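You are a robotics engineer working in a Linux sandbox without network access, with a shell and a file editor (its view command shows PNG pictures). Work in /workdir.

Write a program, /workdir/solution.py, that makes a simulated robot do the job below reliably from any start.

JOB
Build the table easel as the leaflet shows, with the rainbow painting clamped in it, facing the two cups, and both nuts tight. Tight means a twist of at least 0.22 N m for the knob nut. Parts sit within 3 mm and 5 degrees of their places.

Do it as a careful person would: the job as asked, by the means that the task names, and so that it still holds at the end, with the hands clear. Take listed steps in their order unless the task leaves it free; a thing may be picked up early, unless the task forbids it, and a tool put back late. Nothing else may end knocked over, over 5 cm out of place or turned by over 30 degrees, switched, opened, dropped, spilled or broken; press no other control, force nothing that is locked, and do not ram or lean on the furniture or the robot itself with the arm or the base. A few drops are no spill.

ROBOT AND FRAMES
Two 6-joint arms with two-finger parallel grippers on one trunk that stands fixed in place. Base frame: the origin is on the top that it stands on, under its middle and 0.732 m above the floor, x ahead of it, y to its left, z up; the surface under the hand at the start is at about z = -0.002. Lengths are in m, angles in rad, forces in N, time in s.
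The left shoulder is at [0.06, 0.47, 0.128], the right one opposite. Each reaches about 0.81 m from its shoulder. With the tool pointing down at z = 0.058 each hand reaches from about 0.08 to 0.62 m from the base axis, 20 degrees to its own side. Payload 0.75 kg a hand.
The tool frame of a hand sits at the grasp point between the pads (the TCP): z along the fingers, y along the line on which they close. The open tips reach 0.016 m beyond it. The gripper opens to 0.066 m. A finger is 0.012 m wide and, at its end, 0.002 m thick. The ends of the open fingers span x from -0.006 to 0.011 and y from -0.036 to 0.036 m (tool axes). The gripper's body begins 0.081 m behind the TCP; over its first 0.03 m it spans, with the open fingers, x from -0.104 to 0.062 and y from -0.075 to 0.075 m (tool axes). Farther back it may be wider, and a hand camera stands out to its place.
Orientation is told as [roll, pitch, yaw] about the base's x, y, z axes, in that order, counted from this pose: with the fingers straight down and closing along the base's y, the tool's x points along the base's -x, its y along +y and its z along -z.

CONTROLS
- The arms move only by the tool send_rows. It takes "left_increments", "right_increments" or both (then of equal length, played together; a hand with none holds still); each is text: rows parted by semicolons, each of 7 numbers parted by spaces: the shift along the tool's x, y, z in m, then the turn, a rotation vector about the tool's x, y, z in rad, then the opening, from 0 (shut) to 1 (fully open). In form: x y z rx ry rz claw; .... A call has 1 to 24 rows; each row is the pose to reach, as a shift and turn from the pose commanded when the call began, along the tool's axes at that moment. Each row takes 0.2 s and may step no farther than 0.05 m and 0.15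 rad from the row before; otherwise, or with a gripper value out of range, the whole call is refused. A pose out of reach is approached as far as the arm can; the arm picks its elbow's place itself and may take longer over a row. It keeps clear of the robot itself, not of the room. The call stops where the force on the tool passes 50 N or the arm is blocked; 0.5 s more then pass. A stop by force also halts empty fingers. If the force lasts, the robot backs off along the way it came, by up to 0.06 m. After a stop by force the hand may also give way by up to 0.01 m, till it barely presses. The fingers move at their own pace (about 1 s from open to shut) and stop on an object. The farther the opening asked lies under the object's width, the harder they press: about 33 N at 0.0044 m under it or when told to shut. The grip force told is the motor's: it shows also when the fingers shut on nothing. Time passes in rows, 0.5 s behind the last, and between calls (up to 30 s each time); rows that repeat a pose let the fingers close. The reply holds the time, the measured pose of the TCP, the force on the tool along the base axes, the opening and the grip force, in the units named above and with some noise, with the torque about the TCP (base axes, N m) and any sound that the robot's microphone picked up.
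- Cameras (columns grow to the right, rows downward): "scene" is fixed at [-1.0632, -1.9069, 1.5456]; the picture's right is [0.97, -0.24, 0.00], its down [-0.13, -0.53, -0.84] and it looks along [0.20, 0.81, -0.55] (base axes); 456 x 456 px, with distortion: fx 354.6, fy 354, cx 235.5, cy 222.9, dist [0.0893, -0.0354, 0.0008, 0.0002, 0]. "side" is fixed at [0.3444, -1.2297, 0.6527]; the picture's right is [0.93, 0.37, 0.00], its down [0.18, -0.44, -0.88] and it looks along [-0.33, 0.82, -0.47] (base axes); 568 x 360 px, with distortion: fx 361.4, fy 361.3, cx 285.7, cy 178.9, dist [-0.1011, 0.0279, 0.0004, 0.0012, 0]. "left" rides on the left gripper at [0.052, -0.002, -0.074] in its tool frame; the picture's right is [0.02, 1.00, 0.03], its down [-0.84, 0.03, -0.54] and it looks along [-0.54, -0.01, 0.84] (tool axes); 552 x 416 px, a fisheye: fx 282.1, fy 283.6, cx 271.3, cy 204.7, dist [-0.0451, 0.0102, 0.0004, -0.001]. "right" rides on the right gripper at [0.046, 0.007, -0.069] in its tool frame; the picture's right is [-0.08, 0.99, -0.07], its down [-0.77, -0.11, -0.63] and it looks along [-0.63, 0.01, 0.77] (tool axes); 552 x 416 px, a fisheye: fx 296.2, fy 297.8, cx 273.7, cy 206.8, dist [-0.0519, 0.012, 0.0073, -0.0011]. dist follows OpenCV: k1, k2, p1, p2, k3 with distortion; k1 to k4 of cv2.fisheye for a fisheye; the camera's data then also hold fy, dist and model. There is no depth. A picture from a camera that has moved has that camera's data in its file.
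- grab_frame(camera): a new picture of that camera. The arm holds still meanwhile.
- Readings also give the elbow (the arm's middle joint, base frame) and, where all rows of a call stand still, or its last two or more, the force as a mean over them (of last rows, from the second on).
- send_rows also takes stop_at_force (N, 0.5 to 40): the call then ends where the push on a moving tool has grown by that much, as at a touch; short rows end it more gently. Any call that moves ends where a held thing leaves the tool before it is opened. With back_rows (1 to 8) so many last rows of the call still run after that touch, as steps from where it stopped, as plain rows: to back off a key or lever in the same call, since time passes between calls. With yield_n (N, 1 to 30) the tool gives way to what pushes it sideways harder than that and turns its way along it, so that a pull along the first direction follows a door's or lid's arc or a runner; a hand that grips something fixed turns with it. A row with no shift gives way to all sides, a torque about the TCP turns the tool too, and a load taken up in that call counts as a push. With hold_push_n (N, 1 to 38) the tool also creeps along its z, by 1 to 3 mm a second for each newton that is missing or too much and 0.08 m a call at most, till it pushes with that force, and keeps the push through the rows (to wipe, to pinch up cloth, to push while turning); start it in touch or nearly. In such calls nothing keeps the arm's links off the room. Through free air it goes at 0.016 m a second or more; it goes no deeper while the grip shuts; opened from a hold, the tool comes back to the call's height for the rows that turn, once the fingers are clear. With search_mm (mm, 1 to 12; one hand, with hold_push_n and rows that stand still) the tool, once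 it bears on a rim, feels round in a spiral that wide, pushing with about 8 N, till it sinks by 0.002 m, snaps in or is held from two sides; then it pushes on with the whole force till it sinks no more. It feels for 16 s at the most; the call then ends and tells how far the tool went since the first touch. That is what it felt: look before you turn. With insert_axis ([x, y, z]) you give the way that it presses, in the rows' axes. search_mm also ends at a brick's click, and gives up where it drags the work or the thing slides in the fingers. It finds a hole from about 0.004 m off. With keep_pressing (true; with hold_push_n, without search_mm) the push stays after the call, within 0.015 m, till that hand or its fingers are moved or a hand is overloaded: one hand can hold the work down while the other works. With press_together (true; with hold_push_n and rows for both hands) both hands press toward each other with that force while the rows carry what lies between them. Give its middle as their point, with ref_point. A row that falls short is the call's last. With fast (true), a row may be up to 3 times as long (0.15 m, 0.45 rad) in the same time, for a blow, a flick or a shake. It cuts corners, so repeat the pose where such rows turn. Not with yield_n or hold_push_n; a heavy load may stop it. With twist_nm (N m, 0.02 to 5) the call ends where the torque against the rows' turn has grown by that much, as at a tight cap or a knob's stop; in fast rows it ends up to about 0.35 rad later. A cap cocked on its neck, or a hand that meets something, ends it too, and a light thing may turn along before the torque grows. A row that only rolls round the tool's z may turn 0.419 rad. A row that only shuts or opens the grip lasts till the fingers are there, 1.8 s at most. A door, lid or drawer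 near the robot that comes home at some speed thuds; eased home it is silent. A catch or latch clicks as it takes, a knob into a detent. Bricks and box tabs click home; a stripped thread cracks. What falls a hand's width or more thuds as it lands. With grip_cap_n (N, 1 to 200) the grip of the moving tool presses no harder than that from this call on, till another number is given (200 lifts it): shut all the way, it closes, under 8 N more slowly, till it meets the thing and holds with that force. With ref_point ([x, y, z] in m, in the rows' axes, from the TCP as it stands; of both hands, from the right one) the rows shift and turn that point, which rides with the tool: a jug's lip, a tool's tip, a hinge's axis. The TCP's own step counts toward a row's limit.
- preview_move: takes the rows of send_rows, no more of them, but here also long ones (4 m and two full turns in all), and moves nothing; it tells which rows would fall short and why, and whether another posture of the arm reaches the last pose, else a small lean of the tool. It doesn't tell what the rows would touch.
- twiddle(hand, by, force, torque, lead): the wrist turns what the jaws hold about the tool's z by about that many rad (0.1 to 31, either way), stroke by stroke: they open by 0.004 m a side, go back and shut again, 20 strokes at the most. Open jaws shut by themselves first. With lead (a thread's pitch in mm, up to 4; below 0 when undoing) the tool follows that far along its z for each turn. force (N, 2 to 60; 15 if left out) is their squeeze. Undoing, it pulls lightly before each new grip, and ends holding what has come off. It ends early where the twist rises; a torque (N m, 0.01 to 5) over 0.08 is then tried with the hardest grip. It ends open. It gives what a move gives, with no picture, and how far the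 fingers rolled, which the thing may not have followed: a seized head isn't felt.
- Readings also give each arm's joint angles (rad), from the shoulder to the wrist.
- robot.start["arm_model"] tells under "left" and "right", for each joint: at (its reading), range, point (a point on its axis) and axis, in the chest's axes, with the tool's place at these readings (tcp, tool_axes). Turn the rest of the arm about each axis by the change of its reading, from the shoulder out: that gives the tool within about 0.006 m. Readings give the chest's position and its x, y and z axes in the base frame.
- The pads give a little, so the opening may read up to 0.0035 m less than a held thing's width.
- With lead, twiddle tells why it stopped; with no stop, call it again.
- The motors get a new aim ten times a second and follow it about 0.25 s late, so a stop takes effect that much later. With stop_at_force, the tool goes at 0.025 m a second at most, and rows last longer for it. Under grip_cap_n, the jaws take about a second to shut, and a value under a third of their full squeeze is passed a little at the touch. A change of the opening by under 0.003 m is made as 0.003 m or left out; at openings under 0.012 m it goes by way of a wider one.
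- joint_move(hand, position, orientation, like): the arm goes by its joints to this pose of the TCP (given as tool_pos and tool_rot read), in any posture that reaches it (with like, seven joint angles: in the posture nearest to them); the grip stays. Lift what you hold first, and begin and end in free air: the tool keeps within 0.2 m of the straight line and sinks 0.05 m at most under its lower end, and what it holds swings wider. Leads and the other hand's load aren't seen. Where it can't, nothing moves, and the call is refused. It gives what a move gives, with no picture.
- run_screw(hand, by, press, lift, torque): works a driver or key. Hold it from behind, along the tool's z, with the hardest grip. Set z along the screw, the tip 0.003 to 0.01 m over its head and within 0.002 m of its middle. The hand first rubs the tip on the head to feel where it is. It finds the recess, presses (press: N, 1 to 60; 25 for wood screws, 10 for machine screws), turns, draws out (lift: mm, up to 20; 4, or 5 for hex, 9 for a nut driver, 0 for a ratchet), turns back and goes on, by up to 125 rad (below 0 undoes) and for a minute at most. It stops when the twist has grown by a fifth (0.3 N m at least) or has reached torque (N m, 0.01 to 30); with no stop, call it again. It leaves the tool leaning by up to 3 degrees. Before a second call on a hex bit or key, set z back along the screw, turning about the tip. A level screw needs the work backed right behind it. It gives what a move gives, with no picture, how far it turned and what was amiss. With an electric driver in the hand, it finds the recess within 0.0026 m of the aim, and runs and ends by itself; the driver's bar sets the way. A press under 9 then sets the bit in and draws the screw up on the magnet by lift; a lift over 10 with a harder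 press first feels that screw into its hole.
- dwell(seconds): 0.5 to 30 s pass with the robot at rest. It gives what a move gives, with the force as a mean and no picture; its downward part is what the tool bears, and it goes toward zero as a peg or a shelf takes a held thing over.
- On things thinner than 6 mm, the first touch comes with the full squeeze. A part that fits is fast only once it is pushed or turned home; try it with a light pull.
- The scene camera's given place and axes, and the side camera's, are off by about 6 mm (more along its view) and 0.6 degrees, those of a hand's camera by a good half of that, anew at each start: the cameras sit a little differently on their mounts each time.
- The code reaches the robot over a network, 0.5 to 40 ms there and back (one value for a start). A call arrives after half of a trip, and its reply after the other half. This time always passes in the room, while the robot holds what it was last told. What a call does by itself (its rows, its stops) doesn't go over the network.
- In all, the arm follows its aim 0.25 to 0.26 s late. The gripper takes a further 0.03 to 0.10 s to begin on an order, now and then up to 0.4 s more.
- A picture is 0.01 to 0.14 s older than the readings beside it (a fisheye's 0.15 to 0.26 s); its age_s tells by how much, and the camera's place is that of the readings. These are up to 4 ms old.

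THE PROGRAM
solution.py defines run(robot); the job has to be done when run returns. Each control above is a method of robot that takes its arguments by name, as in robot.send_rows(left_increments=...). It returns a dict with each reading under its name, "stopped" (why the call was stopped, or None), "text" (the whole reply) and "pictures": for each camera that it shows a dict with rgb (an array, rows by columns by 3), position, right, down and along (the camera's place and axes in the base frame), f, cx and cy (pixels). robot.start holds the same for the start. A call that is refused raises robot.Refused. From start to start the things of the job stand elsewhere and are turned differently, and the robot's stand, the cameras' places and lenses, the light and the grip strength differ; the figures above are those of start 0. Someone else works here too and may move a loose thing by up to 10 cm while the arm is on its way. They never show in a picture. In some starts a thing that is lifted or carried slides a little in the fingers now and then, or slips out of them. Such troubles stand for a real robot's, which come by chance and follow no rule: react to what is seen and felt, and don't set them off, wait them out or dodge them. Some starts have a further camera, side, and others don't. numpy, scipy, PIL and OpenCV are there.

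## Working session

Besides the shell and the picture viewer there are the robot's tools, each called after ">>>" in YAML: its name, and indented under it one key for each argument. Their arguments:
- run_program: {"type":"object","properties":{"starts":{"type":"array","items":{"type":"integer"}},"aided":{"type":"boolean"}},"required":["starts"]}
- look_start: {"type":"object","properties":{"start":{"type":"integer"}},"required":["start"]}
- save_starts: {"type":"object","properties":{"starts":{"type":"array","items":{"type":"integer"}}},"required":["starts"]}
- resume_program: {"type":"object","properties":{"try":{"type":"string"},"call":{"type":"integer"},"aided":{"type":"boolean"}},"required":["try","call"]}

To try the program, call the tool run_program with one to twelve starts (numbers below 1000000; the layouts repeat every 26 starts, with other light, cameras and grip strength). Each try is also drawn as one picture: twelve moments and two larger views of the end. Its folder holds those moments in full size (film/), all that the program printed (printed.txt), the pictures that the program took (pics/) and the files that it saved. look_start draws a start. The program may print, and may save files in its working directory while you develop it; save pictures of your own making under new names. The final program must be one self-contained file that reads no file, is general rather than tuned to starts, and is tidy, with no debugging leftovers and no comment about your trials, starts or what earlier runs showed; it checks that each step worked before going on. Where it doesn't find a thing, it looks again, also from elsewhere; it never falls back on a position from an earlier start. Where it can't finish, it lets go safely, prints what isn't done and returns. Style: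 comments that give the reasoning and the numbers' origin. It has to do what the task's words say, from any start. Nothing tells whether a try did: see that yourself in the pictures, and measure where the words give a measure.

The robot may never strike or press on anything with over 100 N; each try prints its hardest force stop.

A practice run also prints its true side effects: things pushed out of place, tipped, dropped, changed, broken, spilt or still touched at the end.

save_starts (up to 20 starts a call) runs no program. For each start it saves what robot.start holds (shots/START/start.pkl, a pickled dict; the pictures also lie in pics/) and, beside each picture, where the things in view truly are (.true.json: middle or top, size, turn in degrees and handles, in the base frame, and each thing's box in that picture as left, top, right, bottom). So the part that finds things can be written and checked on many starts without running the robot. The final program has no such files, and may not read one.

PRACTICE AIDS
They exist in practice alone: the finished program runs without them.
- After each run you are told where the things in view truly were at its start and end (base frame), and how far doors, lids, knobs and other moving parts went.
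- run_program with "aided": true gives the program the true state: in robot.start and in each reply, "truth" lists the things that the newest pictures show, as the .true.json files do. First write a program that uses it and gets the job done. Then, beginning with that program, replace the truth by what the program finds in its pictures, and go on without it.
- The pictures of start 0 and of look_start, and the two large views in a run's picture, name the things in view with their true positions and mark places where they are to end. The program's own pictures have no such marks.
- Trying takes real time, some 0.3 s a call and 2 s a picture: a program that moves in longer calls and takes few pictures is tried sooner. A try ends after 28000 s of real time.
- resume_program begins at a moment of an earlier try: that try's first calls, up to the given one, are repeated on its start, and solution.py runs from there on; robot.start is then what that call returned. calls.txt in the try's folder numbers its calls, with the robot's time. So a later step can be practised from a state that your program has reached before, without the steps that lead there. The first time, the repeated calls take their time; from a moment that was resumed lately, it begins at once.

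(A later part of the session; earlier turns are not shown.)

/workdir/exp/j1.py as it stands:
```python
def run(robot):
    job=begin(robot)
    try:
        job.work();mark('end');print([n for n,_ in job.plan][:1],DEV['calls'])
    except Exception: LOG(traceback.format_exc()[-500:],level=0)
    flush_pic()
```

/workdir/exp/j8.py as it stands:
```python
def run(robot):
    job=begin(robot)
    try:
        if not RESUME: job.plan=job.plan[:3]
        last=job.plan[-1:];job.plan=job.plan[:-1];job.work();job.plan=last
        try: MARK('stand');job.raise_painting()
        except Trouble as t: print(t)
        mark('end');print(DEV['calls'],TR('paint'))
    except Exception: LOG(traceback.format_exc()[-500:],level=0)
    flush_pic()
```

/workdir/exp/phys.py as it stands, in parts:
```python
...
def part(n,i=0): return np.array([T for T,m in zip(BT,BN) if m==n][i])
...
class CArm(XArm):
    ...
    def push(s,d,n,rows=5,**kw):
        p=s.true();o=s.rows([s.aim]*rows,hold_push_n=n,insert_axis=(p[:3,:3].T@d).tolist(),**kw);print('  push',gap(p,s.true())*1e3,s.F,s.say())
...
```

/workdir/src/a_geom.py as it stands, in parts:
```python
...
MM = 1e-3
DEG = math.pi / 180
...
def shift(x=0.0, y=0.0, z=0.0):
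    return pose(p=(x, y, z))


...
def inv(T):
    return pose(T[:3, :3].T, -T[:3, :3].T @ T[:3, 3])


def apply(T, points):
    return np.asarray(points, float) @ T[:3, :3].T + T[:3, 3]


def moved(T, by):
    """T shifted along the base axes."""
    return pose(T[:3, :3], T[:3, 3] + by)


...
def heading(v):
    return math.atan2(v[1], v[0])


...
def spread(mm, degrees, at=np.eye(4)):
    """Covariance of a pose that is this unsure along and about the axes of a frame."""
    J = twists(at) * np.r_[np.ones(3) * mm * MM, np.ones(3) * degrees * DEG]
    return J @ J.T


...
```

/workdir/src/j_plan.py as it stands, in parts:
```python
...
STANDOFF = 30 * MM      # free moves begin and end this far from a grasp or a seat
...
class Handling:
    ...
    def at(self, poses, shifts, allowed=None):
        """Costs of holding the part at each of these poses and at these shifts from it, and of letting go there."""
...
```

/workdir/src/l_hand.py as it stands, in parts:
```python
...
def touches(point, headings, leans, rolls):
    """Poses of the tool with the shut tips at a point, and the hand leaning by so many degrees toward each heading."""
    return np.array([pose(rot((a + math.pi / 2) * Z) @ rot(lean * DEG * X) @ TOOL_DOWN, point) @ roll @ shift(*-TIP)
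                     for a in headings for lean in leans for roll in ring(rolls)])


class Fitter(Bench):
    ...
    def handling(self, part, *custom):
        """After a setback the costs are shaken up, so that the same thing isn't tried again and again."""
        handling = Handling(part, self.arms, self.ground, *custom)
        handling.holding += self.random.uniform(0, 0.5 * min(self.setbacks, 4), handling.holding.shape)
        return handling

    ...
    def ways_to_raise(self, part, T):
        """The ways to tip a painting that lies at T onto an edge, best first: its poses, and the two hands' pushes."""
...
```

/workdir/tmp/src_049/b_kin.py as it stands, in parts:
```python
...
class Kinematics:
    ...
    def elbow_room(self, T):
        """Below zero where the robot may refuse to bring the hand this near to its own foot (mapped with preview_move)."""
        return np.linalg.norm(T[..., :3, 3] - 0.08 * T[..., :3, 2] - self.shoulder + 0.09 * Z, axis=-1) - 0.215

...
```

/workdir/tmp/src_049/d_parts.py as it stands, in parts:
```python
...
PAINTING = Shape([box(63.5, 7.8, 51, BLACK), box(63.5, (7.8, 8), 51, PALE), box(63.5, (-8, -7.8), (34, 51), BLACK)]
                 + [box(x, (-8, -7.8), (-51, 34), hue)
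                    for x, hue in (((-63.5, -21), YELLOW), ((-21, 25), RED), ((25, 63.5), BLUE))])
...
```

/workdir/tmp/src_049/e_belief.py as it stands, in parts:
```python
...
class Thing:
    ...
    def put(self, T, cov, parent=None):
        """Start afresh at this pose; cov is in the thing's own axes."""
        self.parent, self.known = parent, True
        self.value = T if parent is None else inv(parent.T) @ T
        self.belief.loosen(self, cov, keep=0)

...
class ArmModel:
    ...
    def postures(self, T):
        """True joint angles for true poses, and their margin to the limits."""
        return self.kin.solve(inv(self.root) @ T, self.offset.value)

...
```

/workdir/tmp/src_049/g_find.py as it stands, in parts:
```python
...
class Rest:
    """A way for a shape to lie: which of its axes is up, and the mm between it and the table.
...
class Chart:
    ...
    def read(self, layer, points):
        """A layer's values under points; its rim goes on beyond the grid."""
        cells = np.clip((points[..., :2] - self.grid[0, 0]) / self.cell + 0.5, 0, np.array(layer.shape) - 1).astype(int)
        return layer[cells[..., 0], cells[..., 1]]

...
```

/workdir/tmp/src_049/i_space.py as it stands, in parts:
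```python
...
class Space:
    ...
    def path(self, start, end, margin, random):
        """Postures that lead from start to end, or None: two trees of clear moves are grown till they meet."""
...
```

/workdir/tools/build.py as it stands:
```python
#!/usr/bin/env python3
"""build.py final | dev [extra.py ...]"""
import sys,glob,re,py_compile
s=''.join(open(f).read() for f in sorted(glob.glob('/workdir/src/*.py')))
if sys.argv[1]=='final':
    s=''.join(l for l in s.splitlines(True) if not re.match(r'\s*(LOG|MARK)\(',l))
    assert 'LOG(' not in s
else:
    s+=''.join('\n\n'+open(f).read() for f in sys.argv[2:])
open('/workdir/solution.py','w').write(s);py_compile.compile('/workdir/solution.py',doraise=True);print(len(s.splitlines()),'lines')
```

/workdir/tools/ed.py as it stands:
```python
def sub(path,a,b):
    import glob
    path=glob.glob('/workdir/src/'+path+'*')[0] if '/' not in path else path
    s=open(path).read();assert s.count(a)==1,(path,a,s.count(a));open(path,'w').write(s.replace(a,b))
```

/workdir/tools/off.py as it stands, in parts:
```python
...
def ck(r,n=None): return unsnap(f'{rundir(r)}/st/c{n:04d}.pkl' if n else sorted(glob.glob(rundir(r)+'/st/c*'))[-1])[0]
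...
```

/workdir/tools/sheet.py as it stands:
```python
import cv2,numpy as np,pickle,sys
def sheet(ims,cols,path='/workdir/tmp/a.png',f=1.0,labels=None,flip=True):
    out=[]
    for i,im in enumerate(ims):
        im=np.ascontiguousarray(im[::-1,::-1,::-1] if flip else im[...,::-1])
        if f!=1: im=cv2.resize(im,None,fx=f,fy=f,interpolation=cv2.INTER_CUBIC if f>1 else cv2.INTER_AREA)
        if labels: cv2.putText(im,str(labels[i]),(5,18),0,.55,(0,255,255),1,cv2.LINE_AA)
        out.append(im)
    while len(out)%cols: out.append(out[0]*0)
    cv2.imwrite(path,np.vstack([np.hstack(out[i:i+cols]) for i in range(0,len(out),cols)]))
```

```bash
cd /workdir && cat tmp/t.py; ls runs/056_start20/st | grep c; cat tools/off.py | head -30; cat tools/dev.py
```

```text
from off import *
import off,time
off.LOG=lambda *a,**k:0
for r,c in [('048_start112',351),('048_start124',216),('048_start20',115),('048_start10',83),('048_start114',83),('048_start36',76)]:
    job=ck(r,c);job.setbacks=0;part=[p for p in job.parts if p.name=='painting'][0]
    job.reach=job.let_go=lambda *a,**k:0
    for a in job.arms: a.straight=lambda *a:0
    for i in range(4):
        w=job.ways_to_raise(part,part.T)
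        if w:
            print(r,i,len(w),[(round(h.cost,2),h.arm.side,(part.T@h.hold)[:3,2]) for h in w[0][1:]]);break
        job.drag(part)
        part.put(Rest(PAINTING,Y).at(part.T[:2,3],heading(part.T[:3,0]),job.belief.size),spread(1,1))
c0145.pkl
c0404.pkl
"""Offline access to dev runs: from off import *; job=ck('016_start9',151); show('016_start9',[43,44])"""
import sys,glob,os;sys.path.insert(0,'/workdir/tools')
exec(open('/workdir/tools/dev.py').read())
Job.only=lambda *a:0
class Fake:
    Refused=Exception
    def preview_move(s,**k): return {'text':''}
DEV={'robot':Fake()}
def rundir(r): return sorted(glob.glob(f'/workdir/runs/{r}*'))[-1]
def unsnap(path):
    class U(pickle.Unpickler):
        def persistent_load(s,k): return eval(k)
    return U(open(path,'rb')).load()
def ck(r,n=None): return unsnap(f'{rundir(r)}/st/c{n:04d}.pkl' if n else sorted(glob.glob(rundir(r)+'/st/c*'))[-1])[0]
def pic(r,n):
    p,job,tr=unsnap(f'{rundir(r)}/st/p{n:03d}.pkl');p.rgb=p.rgb.astype(np.float32)
    if glob.glob(rundir(r)+'/st/c*'): job.ground=ck(r).ground
    return p,job,tr
def show(r,ns,cols=2,f=1.5,raw=False,crop=None):
    ims=[]
    for n in ns:
        p,job,tr=pic(r,n)
        im=cv2.resize(p.rgb.astype(np.uint8),None,fx=f,fy=f,interpolation=cv2.INTER_CUBIC) if raw else overlay(p,job.belief,f,mask=False)
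        if crop: im=im[::-1,::-1][int(crop[1]*f):int(crop[3]*f),int(crop[0]*f):int(crop[2]*f)][::-1,::-1]
        ims.append(im)
    sheet(ims,min(cols,len(ims)),labels=list(ns))
if __name__=='__main__':
    a=sys.argv;show(a[1],eval('list(%s)'%a[2]) if 'range' in a[2] else [int(x) for x in a[2].split(',')],**eval('dict(%s)'%(a[3] if len(a)>3 else '')))
import sys,glob,pickle,time;sys.path.insert(0,'/workdir/tools')
for _f in sorted(glob.glob('/workdir/src/*.py')): exec(compile(open(_f).read(),_f,'exec'))
VERB=0
def LOG(*a,level=1):
    if VERB: print(*a)
def MARK(*a): pass
def TRUE(*a): return ''
from sheet import sheet
from truth import truth
np.set_printoptions(precision=2,suppress=True,linewidth=220)
SHAPES={'easel base':BASE,'upright':UPRIGHT,'foot rail':FOOT_RAIL,'ledge peg':PEG,'ledge':LEDGE,'rainbow painting':PAINTING,'clamp bar':CLAMP_BAR,'head rail':HEAD_RAIL,'knob nut':NUT,'steel cup':CUP}
def scale_of(T): return np.mean([t['size'][0]*1e3/n for t in T for k,n in(('easel base',200),('ledge',168),('head rail',160)) if t['name']==k]+[t['size'][2]*1e3/254 for t in T if t['name']=='upright'])
def overlay(p,belief,f=2,mask=True):
    p.locate();im=p.rgb.copy()
    if mask: im[p.sight<1]=im[p.sight<1]*.7+[0,0,70]
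    im=cv2.resize(im.astype(np.uint8),None,fx=f,fy=f,interpolation=cv2.INTER_CUBIC)
    for t in belief.things:
        if t.known:
            o=Outline(p,t.body,belief.bodies(but=[t]))
            for u,s in zip(o.pixels,o.faint): cv2.circle(im,tuple(int(round((a*f+(f-1)/2)*16)) for a in u),int(7*f),(0,0,255) if s else (0,255,0),-1,cv2.LINE_AA,4)
    return im
def load(s,run='007'):
    st=pickle.load(open(f'/workdir/shots/{s}/start.pkl','rb'));d=pickle.load(open(f'/workdir/runs/{run}_start{s}/log.pkl','rb'))
    B=Belief();arms={h:ArmModel(B,st,h) for h in d};P=[]
    for h,a in arms.items():
        for p in d[h]['pics']:
            a.q=p['q'];a.width=p['w'];P.append(Picture(p['c'],a,(np.zeros((0,3)),np.zeros(0))));P[-1].tag=p['tag'];P[-1].truth=p['truth']
    return B,arms,P
def boot(s):
    B,arms,P=load(s)
    for a in arms.values(): learn_camera(a,[p for p in P if p.arm is a and p.width>.06])
    Q=[p for p in P if p.width>.06];base=Thing(B,'easel base',BASE);r=Rest(BASE);LOW,HIGH=(-.03,-.72),(.72,.66)
    C=sorted([c for p in Q for c in Chart([p],LOW,HIGH,.006).candidates(r,1,2)],key=lambda c:-c[0])[:3]
    choose(base,C,Q,30);examine(base,P,10)
    for n,r in(('ledge',Rest(LEDGE)),('foot rail',Rest(FOOT_RAIL,turns=2))):
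        t=Thing(B,n,r.shape);choose(t,Chart(Q,LOW,HIGH).candidates(r,B.size,2),Q);examine(t,P,8)
    return B,arms,P

def TR(*a): return ''
```

```bash
cd /workdir && cat > tmp/e.py <<'EOF'
from ed import sub
sub('l_','''point + 2 * STANDOFF * face)]''','''point + (4 * MM + STANDOFF) * face)]''')
sub('l_','''        costs += (self.ground.chart.read(self.ground.clutter, path[:2]) < 5 * MM).mean()
''','''        costs += 2 * (self.ground.chart.read(self.ground.clutter, path[:2]) < 5 * MM).mean()
        costs[np.array([arm.kin.elbow_room(tools[0]) < 0 for arm in self.arms])] = np.inf
''')
EOF
tools/py tmp/e.py; cat > tmp/t3.py <<'EOF'
from off import *
job=ck('056_start20',404);job.setbacks=0;part=[p for p in job.parts if p.name=='painting'][0]
for xy in [(.464,.26),(.388,.081),(.367,.01),(.377,-.03)]:
    T=Rest(PAINTING,Y).at(xy,-70*DEG,job.belief.size);part.put(T,spread(1,1))
    w=job.ways_to_raise(part,T);print(xy,len(w),[(round(h.cost,2),h.arm.side) for h in w[0][1:]] if w else '')
EOF
tools/py tmp/t3.py; tools/res "050_start20:145" exp/j8.py
```

```text
(0.464, 0.26) 0 
(0.388, 0.081) 0 
(0.367, 0.01) 0 
(0.377, -0.03) 0 
2777 lines
```

```bash
cd /workdir && cat > tmp/t3.py <<'EOF'
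from off import *
import off
job=ck('056_start20',404);job.setbacks=0;part=[p for p in job.parts if p.name=='painting'][0]
orig=job.ways_to_push
def w2(part,poses,face,point):
    r=orig(part,poses,face,point);print('   ',face,apply(poses[0],point),[(a.side,len([p for p in r if p.arm is a])) for a in job.arms]);return r
job.ways_to_push=w2
for xy in [(.388,.081),(.367,.01)]:
    T=Rest(PAINTING,Y).at(xy,-70*DEG,job.belief.size);part.put(T,spread(1,1))
    print(T[:3,:3])
    w=job.ways_to_raise(part,T);print(xy,len(w),[(round(h.cost,2),h.arm.side) for h in w[0][1:]] if w else '')
EOF
tools/py tmp/t3.py; tools/lq 054_start20 0 2000 | grep -E "drag|stand|ident" | cut -c1-150;  tools/lq 055_start20 0 500 | grep -E "drag|stand|ident" | cut -c1-150
```

```text
[[ 0.34  0.   -0.94]
 [-0.94  0.   -0.34]
 [ 0.    1.    0.  ]]
    [0. 0. 1.] [0.36 0.02 0.01] [('left', 0), ('right', 0)]
    [-0. -0. -1.] [0.45 0.05 0.01] [('left', 0), ('right', 0)]
    [ 0.  0. -1.] [0.42 0.14 0.01] [('left', 0), ('right', 0)]
    [-0. -0.  1.] [0.32 0.11 0.01] [('left', 0), ('right', 0)]
    [-1.  0.  0.] [0.33 0.13 0.01] [('left', 2), ('right', 0)]
    [ 1. -0. -0.] [0.38 0.01 0.01] [('left', 0), ('right', 0)]
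    [1. 0. 0.] [0.44 0.03 0.01] [('left', 0), ('right', 0)]
    [-1. -0. -0.] [0.4  0.15 0.01] [('left', 4), ('right', 0)]
(0.388, 0.081) 0 
[[ 0.34  0.   -0.94]
 [-0.94  0.   -0.34]
 [ 0.    1.    0.  ]]
    [0. 0. 1.] [ 0.34 -0.05  0.01] [('left', 0), ('right', 0)]
    [-0. -0. -1.] [ 0.43 -0.02  0.01] [('left', 0), ('right', 0)]
    [ 0.  0. -1.] [0.4  0.07 0.01] [('left', 0), ('right', 0)]
    [-0. -0.  1.] [0.3  0.04 0.01] [('left', 0), ('right', 0)]
    [-1.  0.  0.] [0.31 0.06 0.01] [('left', 0), ('right', 0)]
    [ 1. -0. -0.] [ 0.35 -0.06  0.01] [('left', 0), ('right', 0)]
    [1. 0. 0.] [ 0.42 -0.04  0.01] [('left', 0), ('right', 0)]
    [-1. -0. -0.] [0.38 0.08 0.01] [('left', 4), ('right', 0)]
(0.367, 0.01) 0 
 154 identified painting True [463.39 259.38 8.72] [0. 1. 0.01] [([0.45, 0.25, 0.00], -67.0, 90)]
 156 drag left painting [ -42.9 -19.47 0. -90.51 -215.66 0. ] [-0.09 -0.15 -0.98]
 184 identified painting True [381.88 52.7 7.63] [0. 1. 0.] [([0.37, 0.05, 0.00], -82.0, 90)]
 127 identified painting True [450.47 289.65 8.17] [0. 1. 0.01] [([0.45, 0.25, 0.00], -67.0, 90)]
 130 drag left painting [ -15.31 -14.52 0. -144.75 -75.85 0. ] [ 0. 0.17 -0.98]
 158 identified painting True [327.14 186.84 7.69] [0. 1. 0.] [([0.32, 0.18, 0.00], -69.0, 90)]
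 195 drag left painting [-25.91 -3.73 0. -42.48 -19.56 0. ] [-0.09 0.15 -0.98]
 220 identified painting True [295.93 174.4 8.2 ] [-0. 1. 0.] [([0.29, 0.17, 0.00], -70.0, 90)]
 220 stand up left [0. 0. 1.] [-0.6 -0.38 -0.71 0.34 0.24 0.02]
 230 stand up right [-0. -0. -1.] [ 0.55 0.35 -0.76 0.22 0.19 0.02]
 260 identified painting True [365.55 103.07 19.31] [-0. -0.97 0.25] [([0.36, 0.10, 0.01], 88.0, 76)]
 260 drag left painting [ 19.83 -22.22 0. 33.75 -21.88 0. ] [-0.09 -0.15 -0.98]
 285 identified painting True [386. 83.9 7.65] [ 0. -1. -0.01] [([0.38, 0.08, 0.00], 91.0, 90)]
 285 stand up right [-1. 0. 0.] [ 0.11 0.59 -0.8 0.42 0.01 0.02]
 299 stand up left [ 1. -0. -0.] [-0.14 -0.74 -0.66 0.43 0.16 0.02]
 327 identified painting True [334.38 82.09 25.64] [-0. 0.93 0.37] [([0.33, 0.08, 0.02], 93.0, 112)]
 327 drag left painting [ 5.16 4.33 0. 54.96 1.58 0. ] [ 0.15 0.09 -0.98]
 352 identified painting True [350.25 84.95 19.98] [ 0. 0.96 -0.28] [([0.34, 0.08, 0.01], 93.0, 106)]
 355 drag left painting [ 21.05 -20.47 0. 41.9 14.7 0. ] [-0.09 -0.15 -0.98]
 384 identified painting True [380.1 81.95 6.73] [ 0. 1. -0.] [([0.37, 0.08, 0.00], 93.0, 90)]
 384 stand up left [1. 0. 0.] [-0.09 -0.6 -0.8 0.35 0.15 0.02]
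 393 stand up right [-1. -0. -0.] [ 0.09 0.59 -0.8 0.34 0. 0.02]
 425 identified painting True [415.81 84.57 7.98] [-0. 1. 0.] [([0.41, 0.08, 0.00], 89.0, 90)]
 439 stand up right [-1. 0. 0.] [ 0.15 0.64 -0.75 0.44 0.01 0.02]
 456 stand up left [ 1. -0. -0.] [ 0.14 -0.74 -0.66 0.46 0.16 0.02]
 489 identified painting True [349.62 87.36 49.43] [ 0. -0. 1.] [([0.34, 0.08, 0.04], 89.0, 0)]
```

```bash
cd /workdir && cat > tmp/t3.py <<'EOF'
from off import *
import off
job=ck('056_start20',404);job.setbacks=0;part=[p for p in job.parts if p.name=='painting'][0]
def w2(part,poses,face,point,self=job):
    T, askew = poses[0], np.array([-42, -28, -12, 12, 28, 42]) * DEG
    path = np.array([apply(T, point + (4 * MM + STANDOFF) * face)] + [apply(stage, point + 4 * MM * face) for stage in poses[::2]])
    tools = touches(path[1], heading(T[:3, :3] @ face) + askew, (37, 41, 45, 49), 4)
    tools = np.array([shift(*by) @ tools for by in path - path[1]])
    first, last = self.handling(part, inv(T) @ tools[1]), self.handling(part, inv(poses[-1]) @ tools[-1])
    c=first.at([moved(T, by) for by in path - path[1]], [0 * Z])
    f=np.isfinite
    print(face,apply(T,point),'hold',f(first.holding).sum(1),f(last.holding).sum(1),'at',f(c).sum(2).T.tolist(),'all',f(c.max(0)+last.holding).sum(1),'elb',[(a.kin.elbow_room(tools[0])>0).sum() for a in job.arms],'reach',[(a.postures(tools)[1].min(0)>.04).sum() for a in job.arms])
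    return []
job.ways_to_push=w2
for xy in [(.388,.081)]:
    T=Rest(PAINTING,Y).at(xy,-70*DEG,job.belief.size);part.put(T,spread(1,1))
    w=job.ways_to_raise(part,T)
EOF
tools/py tmp/t3.py | sed 's/np.int64//g'
```

```text
[0. 0. 1.] [0.36 0.02 0.01] hold [16 16] [16 16] at [[0, 0, 15, 15, 14, 14, 14, 15], [0, 0, 11, 12, 14, 14, 15, 9]] all [0 0] elb [(96), (96)] reach [(66), (25)]
[-0. -0. -1.] [0.45 0.05 0.01] hold [16 16] [16 16] at [[0, 0, 0, 0, 0, 0, 3, 7], [0, 0, 0, 0, 0, 0, 0, 0]] all [0 0] elb [(96), (96)] reach [(22), (0)]
[ 0.  0. -1.] [0.42 0.14 0.01] hold [16 16] [16 16] at [[0, 0, 0, 0, 0, 0, 0, 0], [0, 0, 0, 0, 0, 0, 0, 0]] all [0 0] elb [(96), (96)] reach [(12), (0)]
[-0. -0.  1.] [0.32 0.11 0.01] hold [16 16] [16 16] at [[0, 0, 16, 16, 15, 14, 13, 4], [0, 0, 12, 14, 14, 14, 14, 14]] all [0 0] elb [(96), (96)] reach [(51), (47)]
[-1.  0.  0.] [0.33 0.13 0.01] hold [16 16] [16 16] at [[4, 9, 6, 8, 9, 13, 13, 13], [0, 0, 0, 0, 0, 0, 0, 0]] all [2 0] elb [(96), (96)] reach [(59), (0)]
[ 1. -0. -0.] [0.38 0.01 0.01] hold [16 16] [16 16] at [[0, 0, 0, 0, 0, 0, 0, 0], [5, 8, 9, 8, 6, 5, 3, 4]] all [0 0] elb [(96), (96)] reach [(0), (33)]
[1. 0. 0.] [0.44 0.03 0.01] hold [16 16] [16 16] at [[0, 0, 0, 0, 0, 0, 0, 0], [0, 0, 2, 2, 4, 8, 10, 11]] all [0 0] elb [(96), (96)] reach [(0), (48)]
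[-1. -0. -0.] [0.4  0.15 0.01] hold [16 16] [16 16] at [[7, 10, 14, 13, 11, 10, 10, 9], [0, 0, 0, 0, 0, 0, 0, 0]] all [4 0] elb [(96), (96)] reach [(56), (0)]
```

```bash
cd /workdir && cat > tmp/e.py <<'EOF'
from ed import sub
sub('l_','''        path = np.array([apply(T, point + (4 * MM + STANDOFF) * face)] + [apply(stage, point + 4 * MM * face) for stage in poses[::2]])''',
'''        path = np.array([apply(T, point + (7 * MM + STANDOFF) * face)] + [apply(stage, point + 7 * MM * face) for stage in poses[::2]])''')
sub('l_','''part.T[:3, :3] @ push.face, 2 * MM)''','''part.T[:3, :3] @ push.face, 4.5 * MM)''')
EOF
tools/py tmp/e.py; cat > tmp/t3.py <<'EOF'
from off import *
job=ck('056_start20',404);job.setbacks=0;part=[p for p in job.parts if p.name=='painting'][0]
for xy in [(.464,.26),(.388,.081),(.367,.01),(.377,-.03),(.36,.12),(.33,.18)]:
    T=Rest(PAINTING,Y).at(xy,-70*DEG,job.belief.size);part.put(T,spread(1,1))
    w=job.ways_to_raise(part,T);print(xy,len(w),[(round(h.cost,2),h.arm.side,(T@h.hold)[:3,2]) for h in w[0][1:]] if w else '')
EOF
tools/py tmp/t3.py | sed 's/np.float64//g'
```

```text
(0.464, 0.26) 0 
(0.388, 0.081) 192 [((0.5), 'left', array([ 0.08, -0.6 , -0.8 ])), ((0.67), 'right', array([ 0.08,  0.6 , -0.8 ]))]
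(0.367, 0.01) 84 [((1.02), 'right', array([ 0.08,  0.6 , -0.8 ])), ((0.44), 'left', array([ 0.11, -0.75, -0.66]))]
(0.377, -0.03) 48 [((1.09), 'right', array([ 0.23,  0.56, -0.8 ])), ((0.47), 'left', array([ 0.11, -0.75, -0.66]))]
(0.36, 0.12) 288 [((0.48), 'right', array([-0.08,  0.6 , -0.8 ])), ((0.41), 'left', array([ 0.08, -0.6 , -0.8 ]))]
(0.33, 0.18) 264 [((0.28), 'left', array([-0.51, -0.32, -0.8 ])), ((0.67), 'right', array([ 0.44,  0.49, -0.75]))]
```

```bash
cd /workdir; tools/res "050_start20:145" exp/j8.py
```

```text
2777 lines
```

>>> resume_program:
  try: "050_start20"
  call: 145
  aided: true

```text
start 20: the program ran to its end; ended at 469 s after 104 calls; force stops 0; side effects: the hand isn't clear of ea canvas; picture: runs/057_start20/film.png
truly, at the start (base frame, m): easel base middle [0.328, 0.06, 0.015], turned -67.0 degrees; upright middle [0.292, 0.394, 0.023], turned 167.0 degrees; upright middle [0.362, 0.393, 0.016], turned 125.0 degrees; ledge peg middle [0.228, 0.428, 0.013], turned 169.0 degrees; ledge peg middle [0.213, 0.348, 0.013], turned -11.0 degrees; foot rail middle [0.19, -0.288, 0.005], turned 94.0 degrees; ledge middle [0.302, -0.235, 0.013], turned -92.0 degrees; rainbow painting middle [0.459, 0.259, 0.005], turned -67.0 degrees; clamp bar middle [0.383, -0.237, 0.012], turned -86.0 degrees; head rail middle [0.569, -0.368, 0.003], turned -169.0 degrees; steel cup middle [0.344, -0.456, 0.012], turned -7.0 degrees; steel cup middle [0.206, -0.473, 0.012], turned -163.0 degrees; knob nut middle [0.14, 0.18, 0.004], turned 0.0 degrees; knob nut middle [0.15, 0.011, 0.004], turned -21.0 degrees; clamp rest middle [0.384, -0.217, 0.004], turned -91.0 degrees; leaflet middle [0.561, -0.028, 0.13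], turned -90.0 degrees
truly, at the end (base frame, m): easel base middle [0.233, 0.005, 0.015], turned -89.0 degrees; upright middle [0.277, 0.399, 0.023], turned -5.0 degrees; upright middle [0.354, 0.387, 0.007], turned 115.0 degrees; foot rail middle [0.19, -0.288, 0.005], turned 94.0 degrees; ledge middle [0.302, -0.235, 0.013], turned -92.0 degrees; rainbow painting middle [0.404, 0.046, 0.047], turned -98.0 degrees; clamp bar middle [0.383, -0.237, 0.012], turned -86.0 degrees; head rail middle [0.569, -0.368, 0.003], turned -169.0 degrees; steel cup middle [0.344, -0.456, 0.012], turned -7.0 degrees; steel cup middle [0.206, -0.473, 0.012], turned -163.0 degrees; leaflet middle [0.561, -0.028, 0.13], turned -90.0 degrees; top block middle [0.231, -0.587, 0.008], turned -106.0 degrees; clamp rest middle [0.384, -0.217, 0.004], turned -91.0 degrees; slotted block middle [0.542, 0.302, 0.007], turned -65.0 degrees; drive roller middle [0.381, -0.669, 0.019], turned -38.0 degrees; spacer block middle [0.276, -0.688, 0.013], turned -119.0 degrees
249 [([0.404, 0.046, 0.047], -98.0, 0)]
```

```bash
cd /workdir && tools/lq 057_start20 0 2000 | grep -v cand | cut -c1-150 | head -50
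```

```text
 154 identified painting True [463.47 259.89 8.16] [0. 1. 0.] [([0.45, 0.25, 0.00], -67.0, 90)]
 156 fetch painting direct inf by table inf here inf finish 0.12
 156 drag left painting [ -78.98 -35.1 0. -80.91 -184.91 0. ] [-0.09 -0.15 -0.98]
 182 missing upright 0.17 True [0. 0.]
 182 identified painting True [388.28 80.42 7.38] [-0. 1. -0.] [([0.38, 0.08, 0.00], -70.0, 90)]
 182 fetch painting direct inf by table inf here inf finish 0.12
 182 stand up left [1. 0. 0.] [ 0.09 -0.59 -0.8 0.33 0.14 0.02]
 192 stand up right [-1. -0. -0.] [ 0.08 0.6 -0.8 0.37 -0.01 0.02]
 199 missing upright 0.34 True [0. 0.]
 206 tip [ 1. 1. -1.] [-1. -1. -2.] [([0.44, 0.10, 0.05], -75.0, 5)]
 207 tip [ 1. 1. -1.] [-0. -1. -1.] [([0.44, 0.10, 0.05], -75.0, 4)]
 208 tip [ 1. 1. -1.] [-0. -1. -1.] [([0.44, 0.10, 0.05], -75.0, 5)]
 209 tip [4. 5. 1.] [ 22. -18. 1.] [([0.44, 0.10, 0.04], -75.0, 0)]
 224 identified painting True [445.46 101.11 50.68] [-0. 0.01 1. ] [([0.44, 0.10, 0.04], -75.0, 0)]
 224 fetch painting direct 0.33 by table 4.31 here 0.17 finish 0.12
 224 take left painting [ 0. 0. 40.] [ 0.26 0. -0.97] [-0.97 0. -0.26]
 236 gone [ 0.24 1.06 -2.23 2.85 0.39 -1.7 ] width 14.8
```

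```bash
cd /workdir; cp -r src tmp/src_057; python3 tools/build.py dev tools/hooks.py exp/j1.py; df -h /workdir | tail -1; du -sh runs
```

```text
2770 lines
/dev/vda        252G   19G   63G  23% /
17G	runs
```

>>> run_program:
  starts: [138,140,150,130,131,134,135]
  aided: true

```text
start 138: the program ran to its end; ended at 669 s after 484 calls; force stops 0; side effects: ea canvas is still touched; picture: runs/058_start138/film.png
truly, at the start (base frame, m): easel base middle [0.38, 0.09, 0.014], turned -99.0 degrees; upright middle [0.382, 0.336, 0.023], turned 114.0 degrees; upright middle [0.429, 0.343, 0.022], turned -92.0 degrees; ledge peg middle [0.264, -0.222, 0.012], turned -16.0 degrees; ledge peg middle [0.292, -0.113, 0.012], turned 172.0 degrees; foot rail middle [0.116, -0.12, 0.005], turned 89.0 degrees; ledge middle [0.248, 0.387, 0.012], turned 59.0 degrees; rainbow painting middle [0.508, 0.27, 0.005], turned -83.0 degrees; clamp bar middle [0.314, -0.45, 0.004], turned -154.0 degrees; head rail middle [0.132, -0.344, 0.003], turned 9.0 degrees; steel cup middle [0.272, -0.338, 0.011], turned 128.0 degrees; steel cup middle [0.469, -0.302, 0.011], turned -93.0 degrees; knob nut middle [0.181, -0.064, 0.004], turned 115.0 degrees; knob nut middle [0.191, 0.155, 0.004], turned -90.0 degrees; peg board middle [0.287, -0.137, 0.002], turned 74.0 degrees; clamp rest middle [0.39, -0.215, 0.003], turned -102.0 degrees
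truly, at the end (base frame, m): easel base middle [0.201, 0.019, 0.014], turned -101.0 degrees; upright middle [0.363, 0.337, 0.023], turned 47.0 degrees; upright middle [0.411, 0.337, 0.022], turned -99.0 degrees; ledge peg middle [0.264, -0.222, 0.012], turned -16.0 degrees; ledge peg middle [0.292, -0.113, 0.012], turned 172.0 degrees; foot rail middle [0.07, -0.204, 0.005], turned 127.0 degrees; ledge middle [0.248, 0.387, 0.012], turned 59.0 degrees; rainbow painting middle [0.211, 0.211, 0.098], turned -156.0 degrees; clamp bar middle [0.314, -0.45, 0.004], turned -154.0 degrees; head rail middle [0.132, -0.344, 0.003], turned 9.0 degrees; steel cup middle [0.272, -0.338, 0.011], turned 128.0 degrees; steel cup middle [0.469, -0.302, 0.011], turned -93.0 degrees; knob nut middle [0.164, -0.17, 0.004], turned 17.0 degrees; knob nut middle [0.05, 0.228, 0.004], turned -116.0 degrees; upright board middle [0.385, 0.344, 0.005], turned -100.0 degrees; drive roller middle [0.338, -0.648, 0.019], turned -31.0 degrees
Setback (stand the painting up): the painting has turned in the fingers.
Setback (stand the painting up): no hand has a way to handle the painting.
Setback (stand the painting up): no hand has a way to handle the painting.
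Setback (stand the painting up): no hand has a way to handle the painting.
Setback (stand the painting up): no hand has a way to handle the painting.
Setback (stand the painting up): no hand has a way to handle the painting.
Setback (stand the painting up): no hand has a way to handle the painting.
Setback (stand the painting up): no hand has a way to handle the painting.
['stand the painting up'] 484

start 140: the program ran to its end; ended at 3172 s after 2209 calls; force stops 0; side effects: none; picture: runs/058_start140/film.png
truly, at the start (base frame, m): easel base middle [0.233, -0.053, 0.013], turned -171.0 degrees; upright middle [0.316, 0.186, 0.022], turned -104.0 degrees; upright middle [0.37, 0.203, 0.022], turned -107.0 degrees; ledge peg middle [0.15, 0.223, 0.012], turned 175.0 degrees; ledge peg middle [0.144, 0.145, 0.012], turned -4.0 degrees; foot rail middle [0.197, -0.307, 0.004], turned -44.0 degrees; ledge middle [0.34, -0.255, 0.011], turned -94.0 degrees; rainbow painting middle [0.462, 0.2, 0.052], turned -90.0 degrees; clamp bar middle [0.454, -0.272, 0.008], turned -84.0 degrees; head rail middle [0.428, -0.485, 0.002], turned -81.0 degrees; steel cup middle [0.35, -0.573, 0.011], turned -121.0 degrees; steel cup middle [0.35, -0.505, 0.011], turned 169.0 degrees; knob nut middle [0.215, 0.105, 0.003], turned -150.0 degrees; knob nut middle [0.28, 0.397, 0.003], turned -27.0 degrees; clamp rest middle [0.451, -0.252, 0.003], turned -85.0 degrees; upright board middle [0.341, 0.192, 0.004], turned -80.0 degrees
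truly, at the end (base frame, m): easel base middle [0.255, -0.007, 0.013], turned 76.0 degrees; upright middle [0.223, -0.06, 0.122], turned -104.0 degrees; upright middle [0.252, 0.055, 0.122], turned -104.0 degrees; ledge peg middle [0.254, 0.067, 0.068], turned -11.0 degrees; foot rail middle [0.236, -0.002, 0.038], turned 76.0 degrees; ledge middle [0.249, -0.005, 0.09], turned 76.0 degrees; rainbow painting middle [0.256, -0.008, 0.136], turned 76.0 degrees; clamp bar middle [0.251, -0.006, 0.187], turned 76.0 degrees; head rail middle [0.239, -0.002, 0.222], turned -104.0 degrees; steel cup middle [0.299, -0.056, 0.016], turned 106.0 degrees; steel cup middle [0.317, 0.018, 0.016], turned 71.0 degrees; knob nut middle [0.224, -0.06, 0.234], turned -151.0 degrees; knob nut middle [0.253, 0.055, 0.234], turned 34.0 degrees; corner block middle [0.321, 0.62, 0.012], turned -107.0 degrees; corner block middle [0.227, 0.614, 0.012], turned -112.0 degrees; top block middle [0.302, -0.677, 0.006], turned -72.0 degrees
Setback (fit the nuts): the right arm finds no clear way.
Setback (fit the cups): as it is held now, the cup can't be put in.
[] 2209

start 150: the program ran to its end; ended at 1761 s after 698 calls; force stops 0; side effects: none; picture: runs/058_start150/film.png
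truly, at the start (base frame, m): easel base middle [0.328, 0.061, 0.015], turned -67.0 degrees; upright middle [0.292, 0.394, 0.023], turned 167.0 degrees; upright middle [0.361, 0.393, 0.016], turned 131.0 degrees; ledge peg middle [0.228, 0.428, 0.013], turned 169.0 degrees; ledge peg middle [0.213, 0.348, 0.013], turned -11.0 degrees; foot rail middle [0.19, -0.288, 0.005], turned 94.0 degrees; ledge middle [0.302, -0.235, 0.013], turned -92.0 degrees; rainbow painting middle [0.449, 0.251, 0.005], turned -68.0 degrees; clamp bar middle [0.383, -0.236, 0.012], turned -86.0 degrees; head rail middle [0.569, -0.367, 0.003], turned -169.0 degrees; steel cup middle [0.344, -0.455, 0.012], turned -7.0 degrees; steel cup middle [0.206, -0.473, 0.012], turned -163.0 degrees; knob nut middle [0.14, 0.18, 0.004], turned 0.0 degrees; knob nut middle [0.15, 0.011, 0.004], turned -21.0 degrees; clamp rest middle [0.384, -0.217, 0.004], turned -91.0 degrees; leaflet middle [0.561, -0.028, 0.13], turned -90.0 degrees
truly, at the end (base frame, m): easel base middle [0.242, 0.004, 0.015], turned -88.0 degrees; upright middle [0.277, 0.399, 0.023], turned -2.0 degrees; upright middle [0.355, 0.387, 0.007], turned 35.0 degrees; ledge peg middle [0.228, 0.428, 0.013], turned 169.0 degrees; foot rail middle [0.19, -0.288, 0.005], turned 94.0 degrees; ledge middle [0.302, -0.235, 0.013], turned -92.0 degrees; rainbow painting middle [0.335, 0.034, 0.024], turned -93.0 degrees; clamp bar middle [0.383, -0.236, 0.012], turned -86.0 degrees; head rail middle [0.569, -0.367, 0.003], turned -169.0 degrees; steel cup middle [0.344, -0.455, 0.012], turned -7.0 degrees; steel cup middle [0.206, -0.473, 0.012], turned -163.0 degrees; slotted block middle [0.542, 0.303, 0.007], turned -65.0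 degrees; top block middle [0.231, -0.587, 0.008], turned -106.0 degrees; drive roller middle [0.381, -0.669, 0.019], turned -37.0 degrees; spacer block middle [0.276, -0.688, 0.013], turned -119.0 degrees; upright board middle [0.298, 0.406, 0.005], turned -103.0 degrees
Setback (stand the painting up): a painting is nowhere to be seen.
Setback (stand the painting up): a painting is nowhere to be seen.
Setback (stand the painting up): a painting is nowhere to be seen.
Setback (stand the painting up): a painting is nowhere to be seen.
Setback (stand the painting up): a painting is nowhere to be seen.
Setback (stand the painting up): a painting is nowhere to be seen.
Setback (stand the painting up): a painting is nowhere to be seen.
Setback (stand the painting up): a painting is nowhere to be seen.
['stand the painting up'] 698

start 130: the program ran to its end; ended at 2637 s after 1564 calls; force stops 0; side effects: none; picture: runs/058_start130/film.png
truly, at the start (base frame, m): easel base middle [0.195, 0.068, 0.016], turned 174.0 degrees; upright middle [0.296, 0.33, 0.021], turned -78.0 degrees; upright middle [0.365, 0.355, 0.024], turned -175.0 degrees; ledge peg middle [0.18, 0.415, 0.014], turned -175.0 degrees; ledge peg middle [0.215, 0.328, 0.014], turned 11.0 degrees; foot rail middle [0.256, -0.149, 0.006], turned 94.0 degrees; ledge middle [0.356, -0.219, 0.014], turned -99.0 degrees; rainbow painting middle [0.422, 0.325, 0.055], turned -75.0 degrees; clamp bar middle [0.395, 0.025, 0.005], turned 118.0 degrees; head rail middle [0.455, -0.362, 0.004], turned -11.0 degrees; steel cup middle [0.273, -0.281, 0.013], turned -53.0 degrees; steel cup middle [0.142, -0.278, 0.013], turned 0.0 degrees; knob nut middle [0.13, 0.317, 0.005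], turned -62.0 degrees; knob nut middle [0.432, 0.188, 0.005], turned -137.0 degrees; clamp rest middle [0.468, -0.208, 0.004], turned -81.0 degrees; leaflet middle [0.611, -0.011, 0.13], turned -82.0 degrees
truly, at the end (base frame, m): easel base middle [0.228, 0.01, 0.016], turned -94.0 degrees; upright middle [0.243, -0.052, 0.127], turned -94.0 degrees; upright middle [0.251, 0.069, 0.127], turned -94.0 degrees; ledge peg middle [0.253, 0.081, 0.071], turned -3.0 degrees; ledge peg middle [0.243, -0.064, 0.071], turned 176.0 degrees; foot rail middle [0.248, 0.008, 0.041], turned -94.0 degrees; ledge middle [0.235, 0.009, 0.094], turned -94.0 degrees; rainbow painting middle [0.227, 0.008, 0.142], turned -94.0 degrees; clamp bar middle [0.233, 0.009, 0.193], turned -94.0 degrees; head rail middle [0.245, 0.009, 0.229], turned -94.0 degrees; steel cup middle [0.175, 0.053, 0.019], turned 40.0 degrees; steel cup middle [0.171, -0.026, 0.019], turned 156.0 degrees; knob nut middle [0.25, 0.069, 0.242], turned -143.0 degrees; knob nut middle [0.242, -0.052, 0.242], turned -156.0 degrees; top block middle [0.284, -0.578, 0.008], turned -125.0 degrees; spacer block middle [0.318, -0.703, 0.013], turned -86.0 degrees
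[] 1564

start 131: the program ran to its end; ended at 2721 s after 1623 calls; force stops 0; side effects: none; picture: runs/058_start131/film.png
truly, at the start (base frame, m): easel base middle [0.354, 0.258, 0.016], turned 82.0 degrees; upright middle [0.315, 0.569, 0.024], turned 167.0 degrees; upright middle [0.38, 0.556, 0.024], turned -117.0 degrees; ledge peg middle [0.22, 0.613, 0.015], turned 176.0 degrees; ledge peg middle [0.212, 0.513, 0.015], turned 179.0 degrees; foot rail middle [0.323, -0.158, 0.007], turned 106.0 degrees; ledge middle [0.464, -0.21, 0.014], turned 164.0 degrees; rainbow painting middle [0.473, 0.512, 0.056], turned -64.0 degrees; clamp bar middle [0.403, -0.024, 0.012], turned -108.0 degrees; head rail middle [0.061, 0.221, 0.005], turned 178.0 degrees; steel cup middle [0.131, -0.053, 0.013], turned -7.0 degrees; steel cup middle [0.176, -0.137, 0.013], turned -130.0 degrees; knob nut middle [0.111, 0.595, 0.006], turned -124.0 degrees; knob nut middle [0.154, 0.336, 0.006], turned 127.0 degrees; top roller middle [0.442, -0.474, 0.022], turned -131.0 degrees; drive roller middle [0.412, -0.525, 0.021], turned -131.0 degrees
truly, at the end (base frame, m): easel base middle [0.247, 0.036, 0.016], turned 92.0 degrees; upright middle [0.226, 0.096, 0.128], turned -88.0 degrees; upright middle [0.229, -0.025, 0.128], turned -88.0 degrees; ledge peg middle [0.225, 0.108, 0.072], turned -178.0 degrees; foot rail middle [0.227, 0.036, 0.042], turned -88.0 degrees; ledge middle [0.24, 0.036, 0.095], turned 92.0 degrees; rainbow painting middle [0.247, 0.035, 0.142], turned 92.0 degrees; clamp bar middle [0.241, 0.036, 0.194], turned 92.0 degrees; head rail middle [0.23, 0.036, 0.23], turned -88.0 degrees; steel cup middle [0.301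, 0.077, 0.019], turned -152.0 degrees; steel cup middle [0.304, 0.0, 0.019], turned 112.0 degrees; knob nut middle [0.227, 0.096, 0.243], turned 12.0 degrees; knob nut middle [0.231, -0.025, 0.243], turned 20.0 degrees; brass saddle middle [0.304, -0.557, 0.015], turned -82.0 degrees; spacer block middle [0.278, -0.51, 0.013], turned -88.0 degrees; upright board middle [0.34, 0.566, 0.006], turned -101.0 degrees
Setback (fit the foot rail): the foot rail is no longer where it was.
Setback (fit the nuts): the fingers didn't close on the base.
[] 1623

start 134: the program ran to its end; ended at 1567 s after 705 calls; force stops 0; side effects: none; picture: runs/058_start134/film.png
truly, at the start (base frame, m): easel base middle [0.373, 0.023, 0.015], turned -90.0 degrees; upright middle [0.274, 0.321, 0.024], turned 9.0 degrees; upright middle [0.341, 0.333, 0.024], turned 21.0 degrees; ledge peg middle [0.151, 0.37, 0.012], turned -39.0 degrees; ledge peg middle [0.098, 0.305, 0.012], turned 140.0 degrees; foot rail middle [0.084, -0.159, 0.005], turned -153.0 degrees; ledge middle [0.342, -0.207, 0.013], turned -94.0 degrees; rainbow painting middle [0.525, 0.28, 0.058], turned 106.0 degrees; clamp bar middle [0.424, -0.197, 0.01], turned -88.0 degrees; head rail middle [0.294, -0.392, 0.003], turned -169.0 degrees; steel cup middle [0.493, -0.345, 0.012], turned 36.0 degrees; steel cup middle [0.174, -0.269, 0.012], turned 176.0 degrees; knob nut middle [0.108, -0.004, 0.004], turned -44.0 degrees; knob nut middle [0.227, 0.034, 0.004], turned -20.0 degrees; clamp rest middle [0.454, -0.203, 0.002], turned -81.0 degrees; leaflet middle [0.599, -0.035, 0.126], turned -84.0 degrees
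truly, at the end (base frame, m): easel base middle [0.245, 0.007, 0.015], turned -92.0 degrees; upright middle [0.265, -0.059, 0.136], turned -91.0 degrees; upright middle [0.269, 0.071, 0.136], turned -92.0 degrees; foot rail middle [0.125, -0.05, 0.014], turned 70.0 degrees; ledge middle [0.342, -0.207, 0.013], turned -94.0 degrees; rainbow painting middle [0.525, 0.28, 0.058], turned 106.0 degrees; clamp bar middle [0.424, -0.197, 0.01], turned -88.0 degrees; head rail middle [0.294, -0.392, 0.003], turned -169.0 degrees; steel cup middle [0.493, -0.345, 0.012], turned 36.0 degrees; steel cup middle [0.174, -0.269, 0.012], turned 176.0 degrees; top block middle [0.278, -0.604, 0.006], turned -93.0 degrees; slotted block middle [0.525, 0.28, 0.007], turned -74.0 degrees; upright board middle [0.312, 0.342, 0.005], turned -85.0 degrees; drive roller middle [0.42, -0.719, 0.018], turned 151.0 degrees; corner block middle [0.304, 0.721, 0.011], turned -131.0 degrees; spacer block middle [0.291, -0.753, 0.012], turned -114.0 degrees
Setback (fit the foot rail): the foot rail slipped out of the right hand.
Setback (fit the foot rail): the foot rail slipped out of the right hand.
Setback (fit the foot rail): a foot rail is nowhere to be seen.
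Setback (fit the foot rail): a foot rail is nowhere to be seen.
Setback (fit the foot rail): a foot rail is nowhere to be seen.
Setback (fit the foot rail): a foot rail is nowhere to be seen.
Setback (fit the foot rail): a foot rail is nowhere to be seen.
Setback (fit the foot rail): a foot rail is nowhere to be seen.
['fit the foot rail'] 705

start 135: the program ran to its end; ended at 2924 s after 1960 calls; force stops 0; side effects: none; picture: runs/058_start135/film.png
truly, at the start (base frame, m): easel base middle [0.355, 0.044, 0.012], turned -79.0 degrees; upright middle [0.297, 0.399, 0.004], turned 126.0 degrees; upright middle [0.348, 0.404, 0.02], turned 11.0 degrees; ledge peg middle [0.199, 0.462, 0.01], turned -169.0 degrees; ledge peg middle [0.226, 0.377, 0.01], turned -168.0 degrees; foot rail middle [0.093, -0.16, 0.002], turned 156.0 degrees; ledge middle [0.295, -0.189, 0.01], turned -83.0 degrees; rainbow painting middle [0.495, 0.315, 0.054], turned 82.0 degrees; clamp bar middle [0.417, -0.158, 0.007], turned -81.0 degrees; head rail middle [0.468, -0.468, 0.0], turned -116.0 degrees; steel cup middle [0.283, -0.317, 0.009], turned -115.0 degrees; steel cup middle [0.22, -0.353, 0.009], turned -113.0 degrees; knob nut middle [0.3, 0.224, 0.001], turned -90.0 degrees; knob nut middle [0.094, 0.254, 0.001], turned 113.0 degrees; clamp rest middle [0.433, -0.204, 0.0], turned -109.0 degrees; leaflet middle [0.591, 0.006, 0.123], turned -86.0 degrees
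truly, at the end (base frame, m): easel base middle [0.246, 0.01, 0.012], turned -86.0 degrees; upright middle [0.27, -0.051, 0.128], turned -86.0 degrees; upright middle [0.262, 0.074, 0.128], turned -86.0 degrees; ledge peg middle [0.262, 0.087, 0.07], turned 4.0 degrees; ledge peg middle [0.272, -0.063, 0.07], turned -175.0 degrees; foot rail middle [0.266, 0.012, 0.038], turned -86.0 degrees; ledge middle [0.253, 0.011, 0.094], turned -86.0 degrees; rainbow painting middle [0.246, 0.009, 0.143], turned -86.0 degrees; clamp bar middle [0.253, 0.011, 0.196], turned -86.0 degrees; head rail middle [0.266, 0.011, 0.233], turned 93.0 degrees; steel cup middle [0.187, 0.046, 0.015], turned 60.0 degrees; steel cup middle [0.192, -0.033, 0.015], turned -14.0 degrees; knob nut middle [0.27, -0.051, 0.246], turned -107.0 degrees; knob nut middle [0.262, 0.074, 0.246], turned 145.0 degrees; top block middle [0.255, -0.661, 0.004], turned -76.0 degrees; spacer block middle [0.284, -0.68, 0.01], turned -87.0 degrees
Setback (fit the pegs): the peg isn't in its place.
Setback (fit the nuts): the fingers didn't close on the base.
[] 1960
```

```bash
cd /workdir; tools/lq 058_start138 380 490 | grep -v cand | cut -c1-150 | head -40; echo; tools/lq 058_start150 100 400 | grep -v cand | cut -c1-150 | head -40
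```

```text
 383 missing upright 0.19 True [0. 0.]
 386 missing upright 0.17 True [0. 0.]
 391 stand up left [ 1. -0. -0.] [-0.23 -0.55 -0.8 0.43 0.14 0.02]
 406 tip [ 6. -0. -1.] [-2. 1. -0.] [([0.31, 0.08, 0.04], -95.0, 170)]
 407 tip [ 4. -0. -0.] [-2. 1. -0.] [([0.31, 0.08, 0.04], -95.0, 170)]
 408 tip [ 4. -0. -0.] [-2. 1. -0.] [([0.31, 0.08, 0.04], -95.0, 170)]
 409 tip [-0. -4. -6.] [ 0. 5. -2.] [([0.31, 0.08, 0.04], -97.0, 179)]
 422 missing upright 0.33 False [-70.25 -13.37]
 425 identified painting True [309.67 88.28 47.71] [ 0. 0. -1.] [([0.31, 0.08, 0.04], -97.0, 180)]
 431 fetch painting direct inf by table 6.92 here 0.11 finish 0.11
 431 take left painting [ 0. 0. -40.] [0.71 0. 0.71] [-0.71 0. 0.71]
 441 gone [-1.29 0.66 -1.61 1.23 3.08 -2.92] width 14.1
 461 fetch painting direct 0.28 by table 4.62 here 0.14 finish 0.11
 461 take left painting [ 0. 0. 40.] [1. 0. 0.] [ 0. 0. -1.]
 472 gone [-0.91 -0.34 -1.12 0.35 0.25 -2.68] width 14.1
 477 TROUBLE the painting has turned in the fingers
 478 TROUBLE no hand has a way to handle the painting
 479 TROUBLE no hand has a way to handle the painting
 480 TROUBLE no hand has a way to handle the painting
 481 TROUBLE no hand has a way to handle the painting
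 482 TROUBLE no hand has a way to handle the painting
 483 TROUBLE no hand has a way to handle the painting
 484 TROUBLE no hand has a way to handle the painting

 111 gone [-0.57 0.39 -2.82 1.73 4.2 1.77] width 21.5
 126 identified painting True [451.81 251.72 8.07] [ 0.01 1. -0. ] [([0.44, 0.25, 0.00], -68.0, 90)]
 128 fetch painting direct inf by table inf here inf finish 0.12
 128 drag left painting [ -63.4 -13.78 0. -71.93 -218.89 0. ] [-0.09 -0.15 -0.98]
 156 identified painting True [382.64 37.9 7.72] [0. 1. 0.] [([0.37, 0.03, 0.00], -90.0, 90)]
 156 fetch painting direct inf by table inf here inf finish 0.12
 156 stand up right [-1. 0. 0.] [ 0.12 0.59 -0.8 0.41 -0.04 0.02]
 170 stand up left [ 1. -0. -0.] [ 0.16 -0.74 -0.66 0.42 0.12 0.02]
 184 tip [ 0. 1. -4.] [-2. -0. -2.] [([0.32, 0.04, 0.06], -92.0, 164)]
 185 tip [-1. 1. -2.] [-3. -0. -1.] [([0.32, 0.04, 0.06], -92.0, 164)]
 186 tip [-1. 1. 0.] [-4. -0. -0.] [([0.32, 0.04, 0.06], -92.0, 164)]
 187 tip [ 3. -6. -1.] [ 3. 5. -1.] [([0.33, 0.03, 0.02], -93.0, 111)]
 198 missing upright 0.26 True [0. 0.]
 200 missing upright 0.14 False [-6.63 -7.31]
 253 TROUBLE a painting is nowhere to be seen
 276 identified painting False [105.83 278.91 19.38] [-0.06 0.91 0.41] [([0.33, 0.03, 0.02], -93.0, 111)]
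 306 identified painting False [ 115.97 -307.53 9.66] [-0.14 0.99 -0.01] [([0.33, 0.03, 0.02], -93.0, 111)]
 327 TROUBLE a painting is nowhere to be seen
 335 identified painting False [ 229.34 -273.85 10.79] [ 0.16 0.99 -0.02] [([0.33, 0.03, 0.02], -93.0, 111)]
 387 TROUBLE a painting is nowhere to be seen
 392 missing nut 0.26 True [0. 0.]
 396 identified painting False [ 242.76 -376.1 28.53] [0.04 0.98 0.18] [([0.33, 0.03, 0.02], -93.0, 111)]
```

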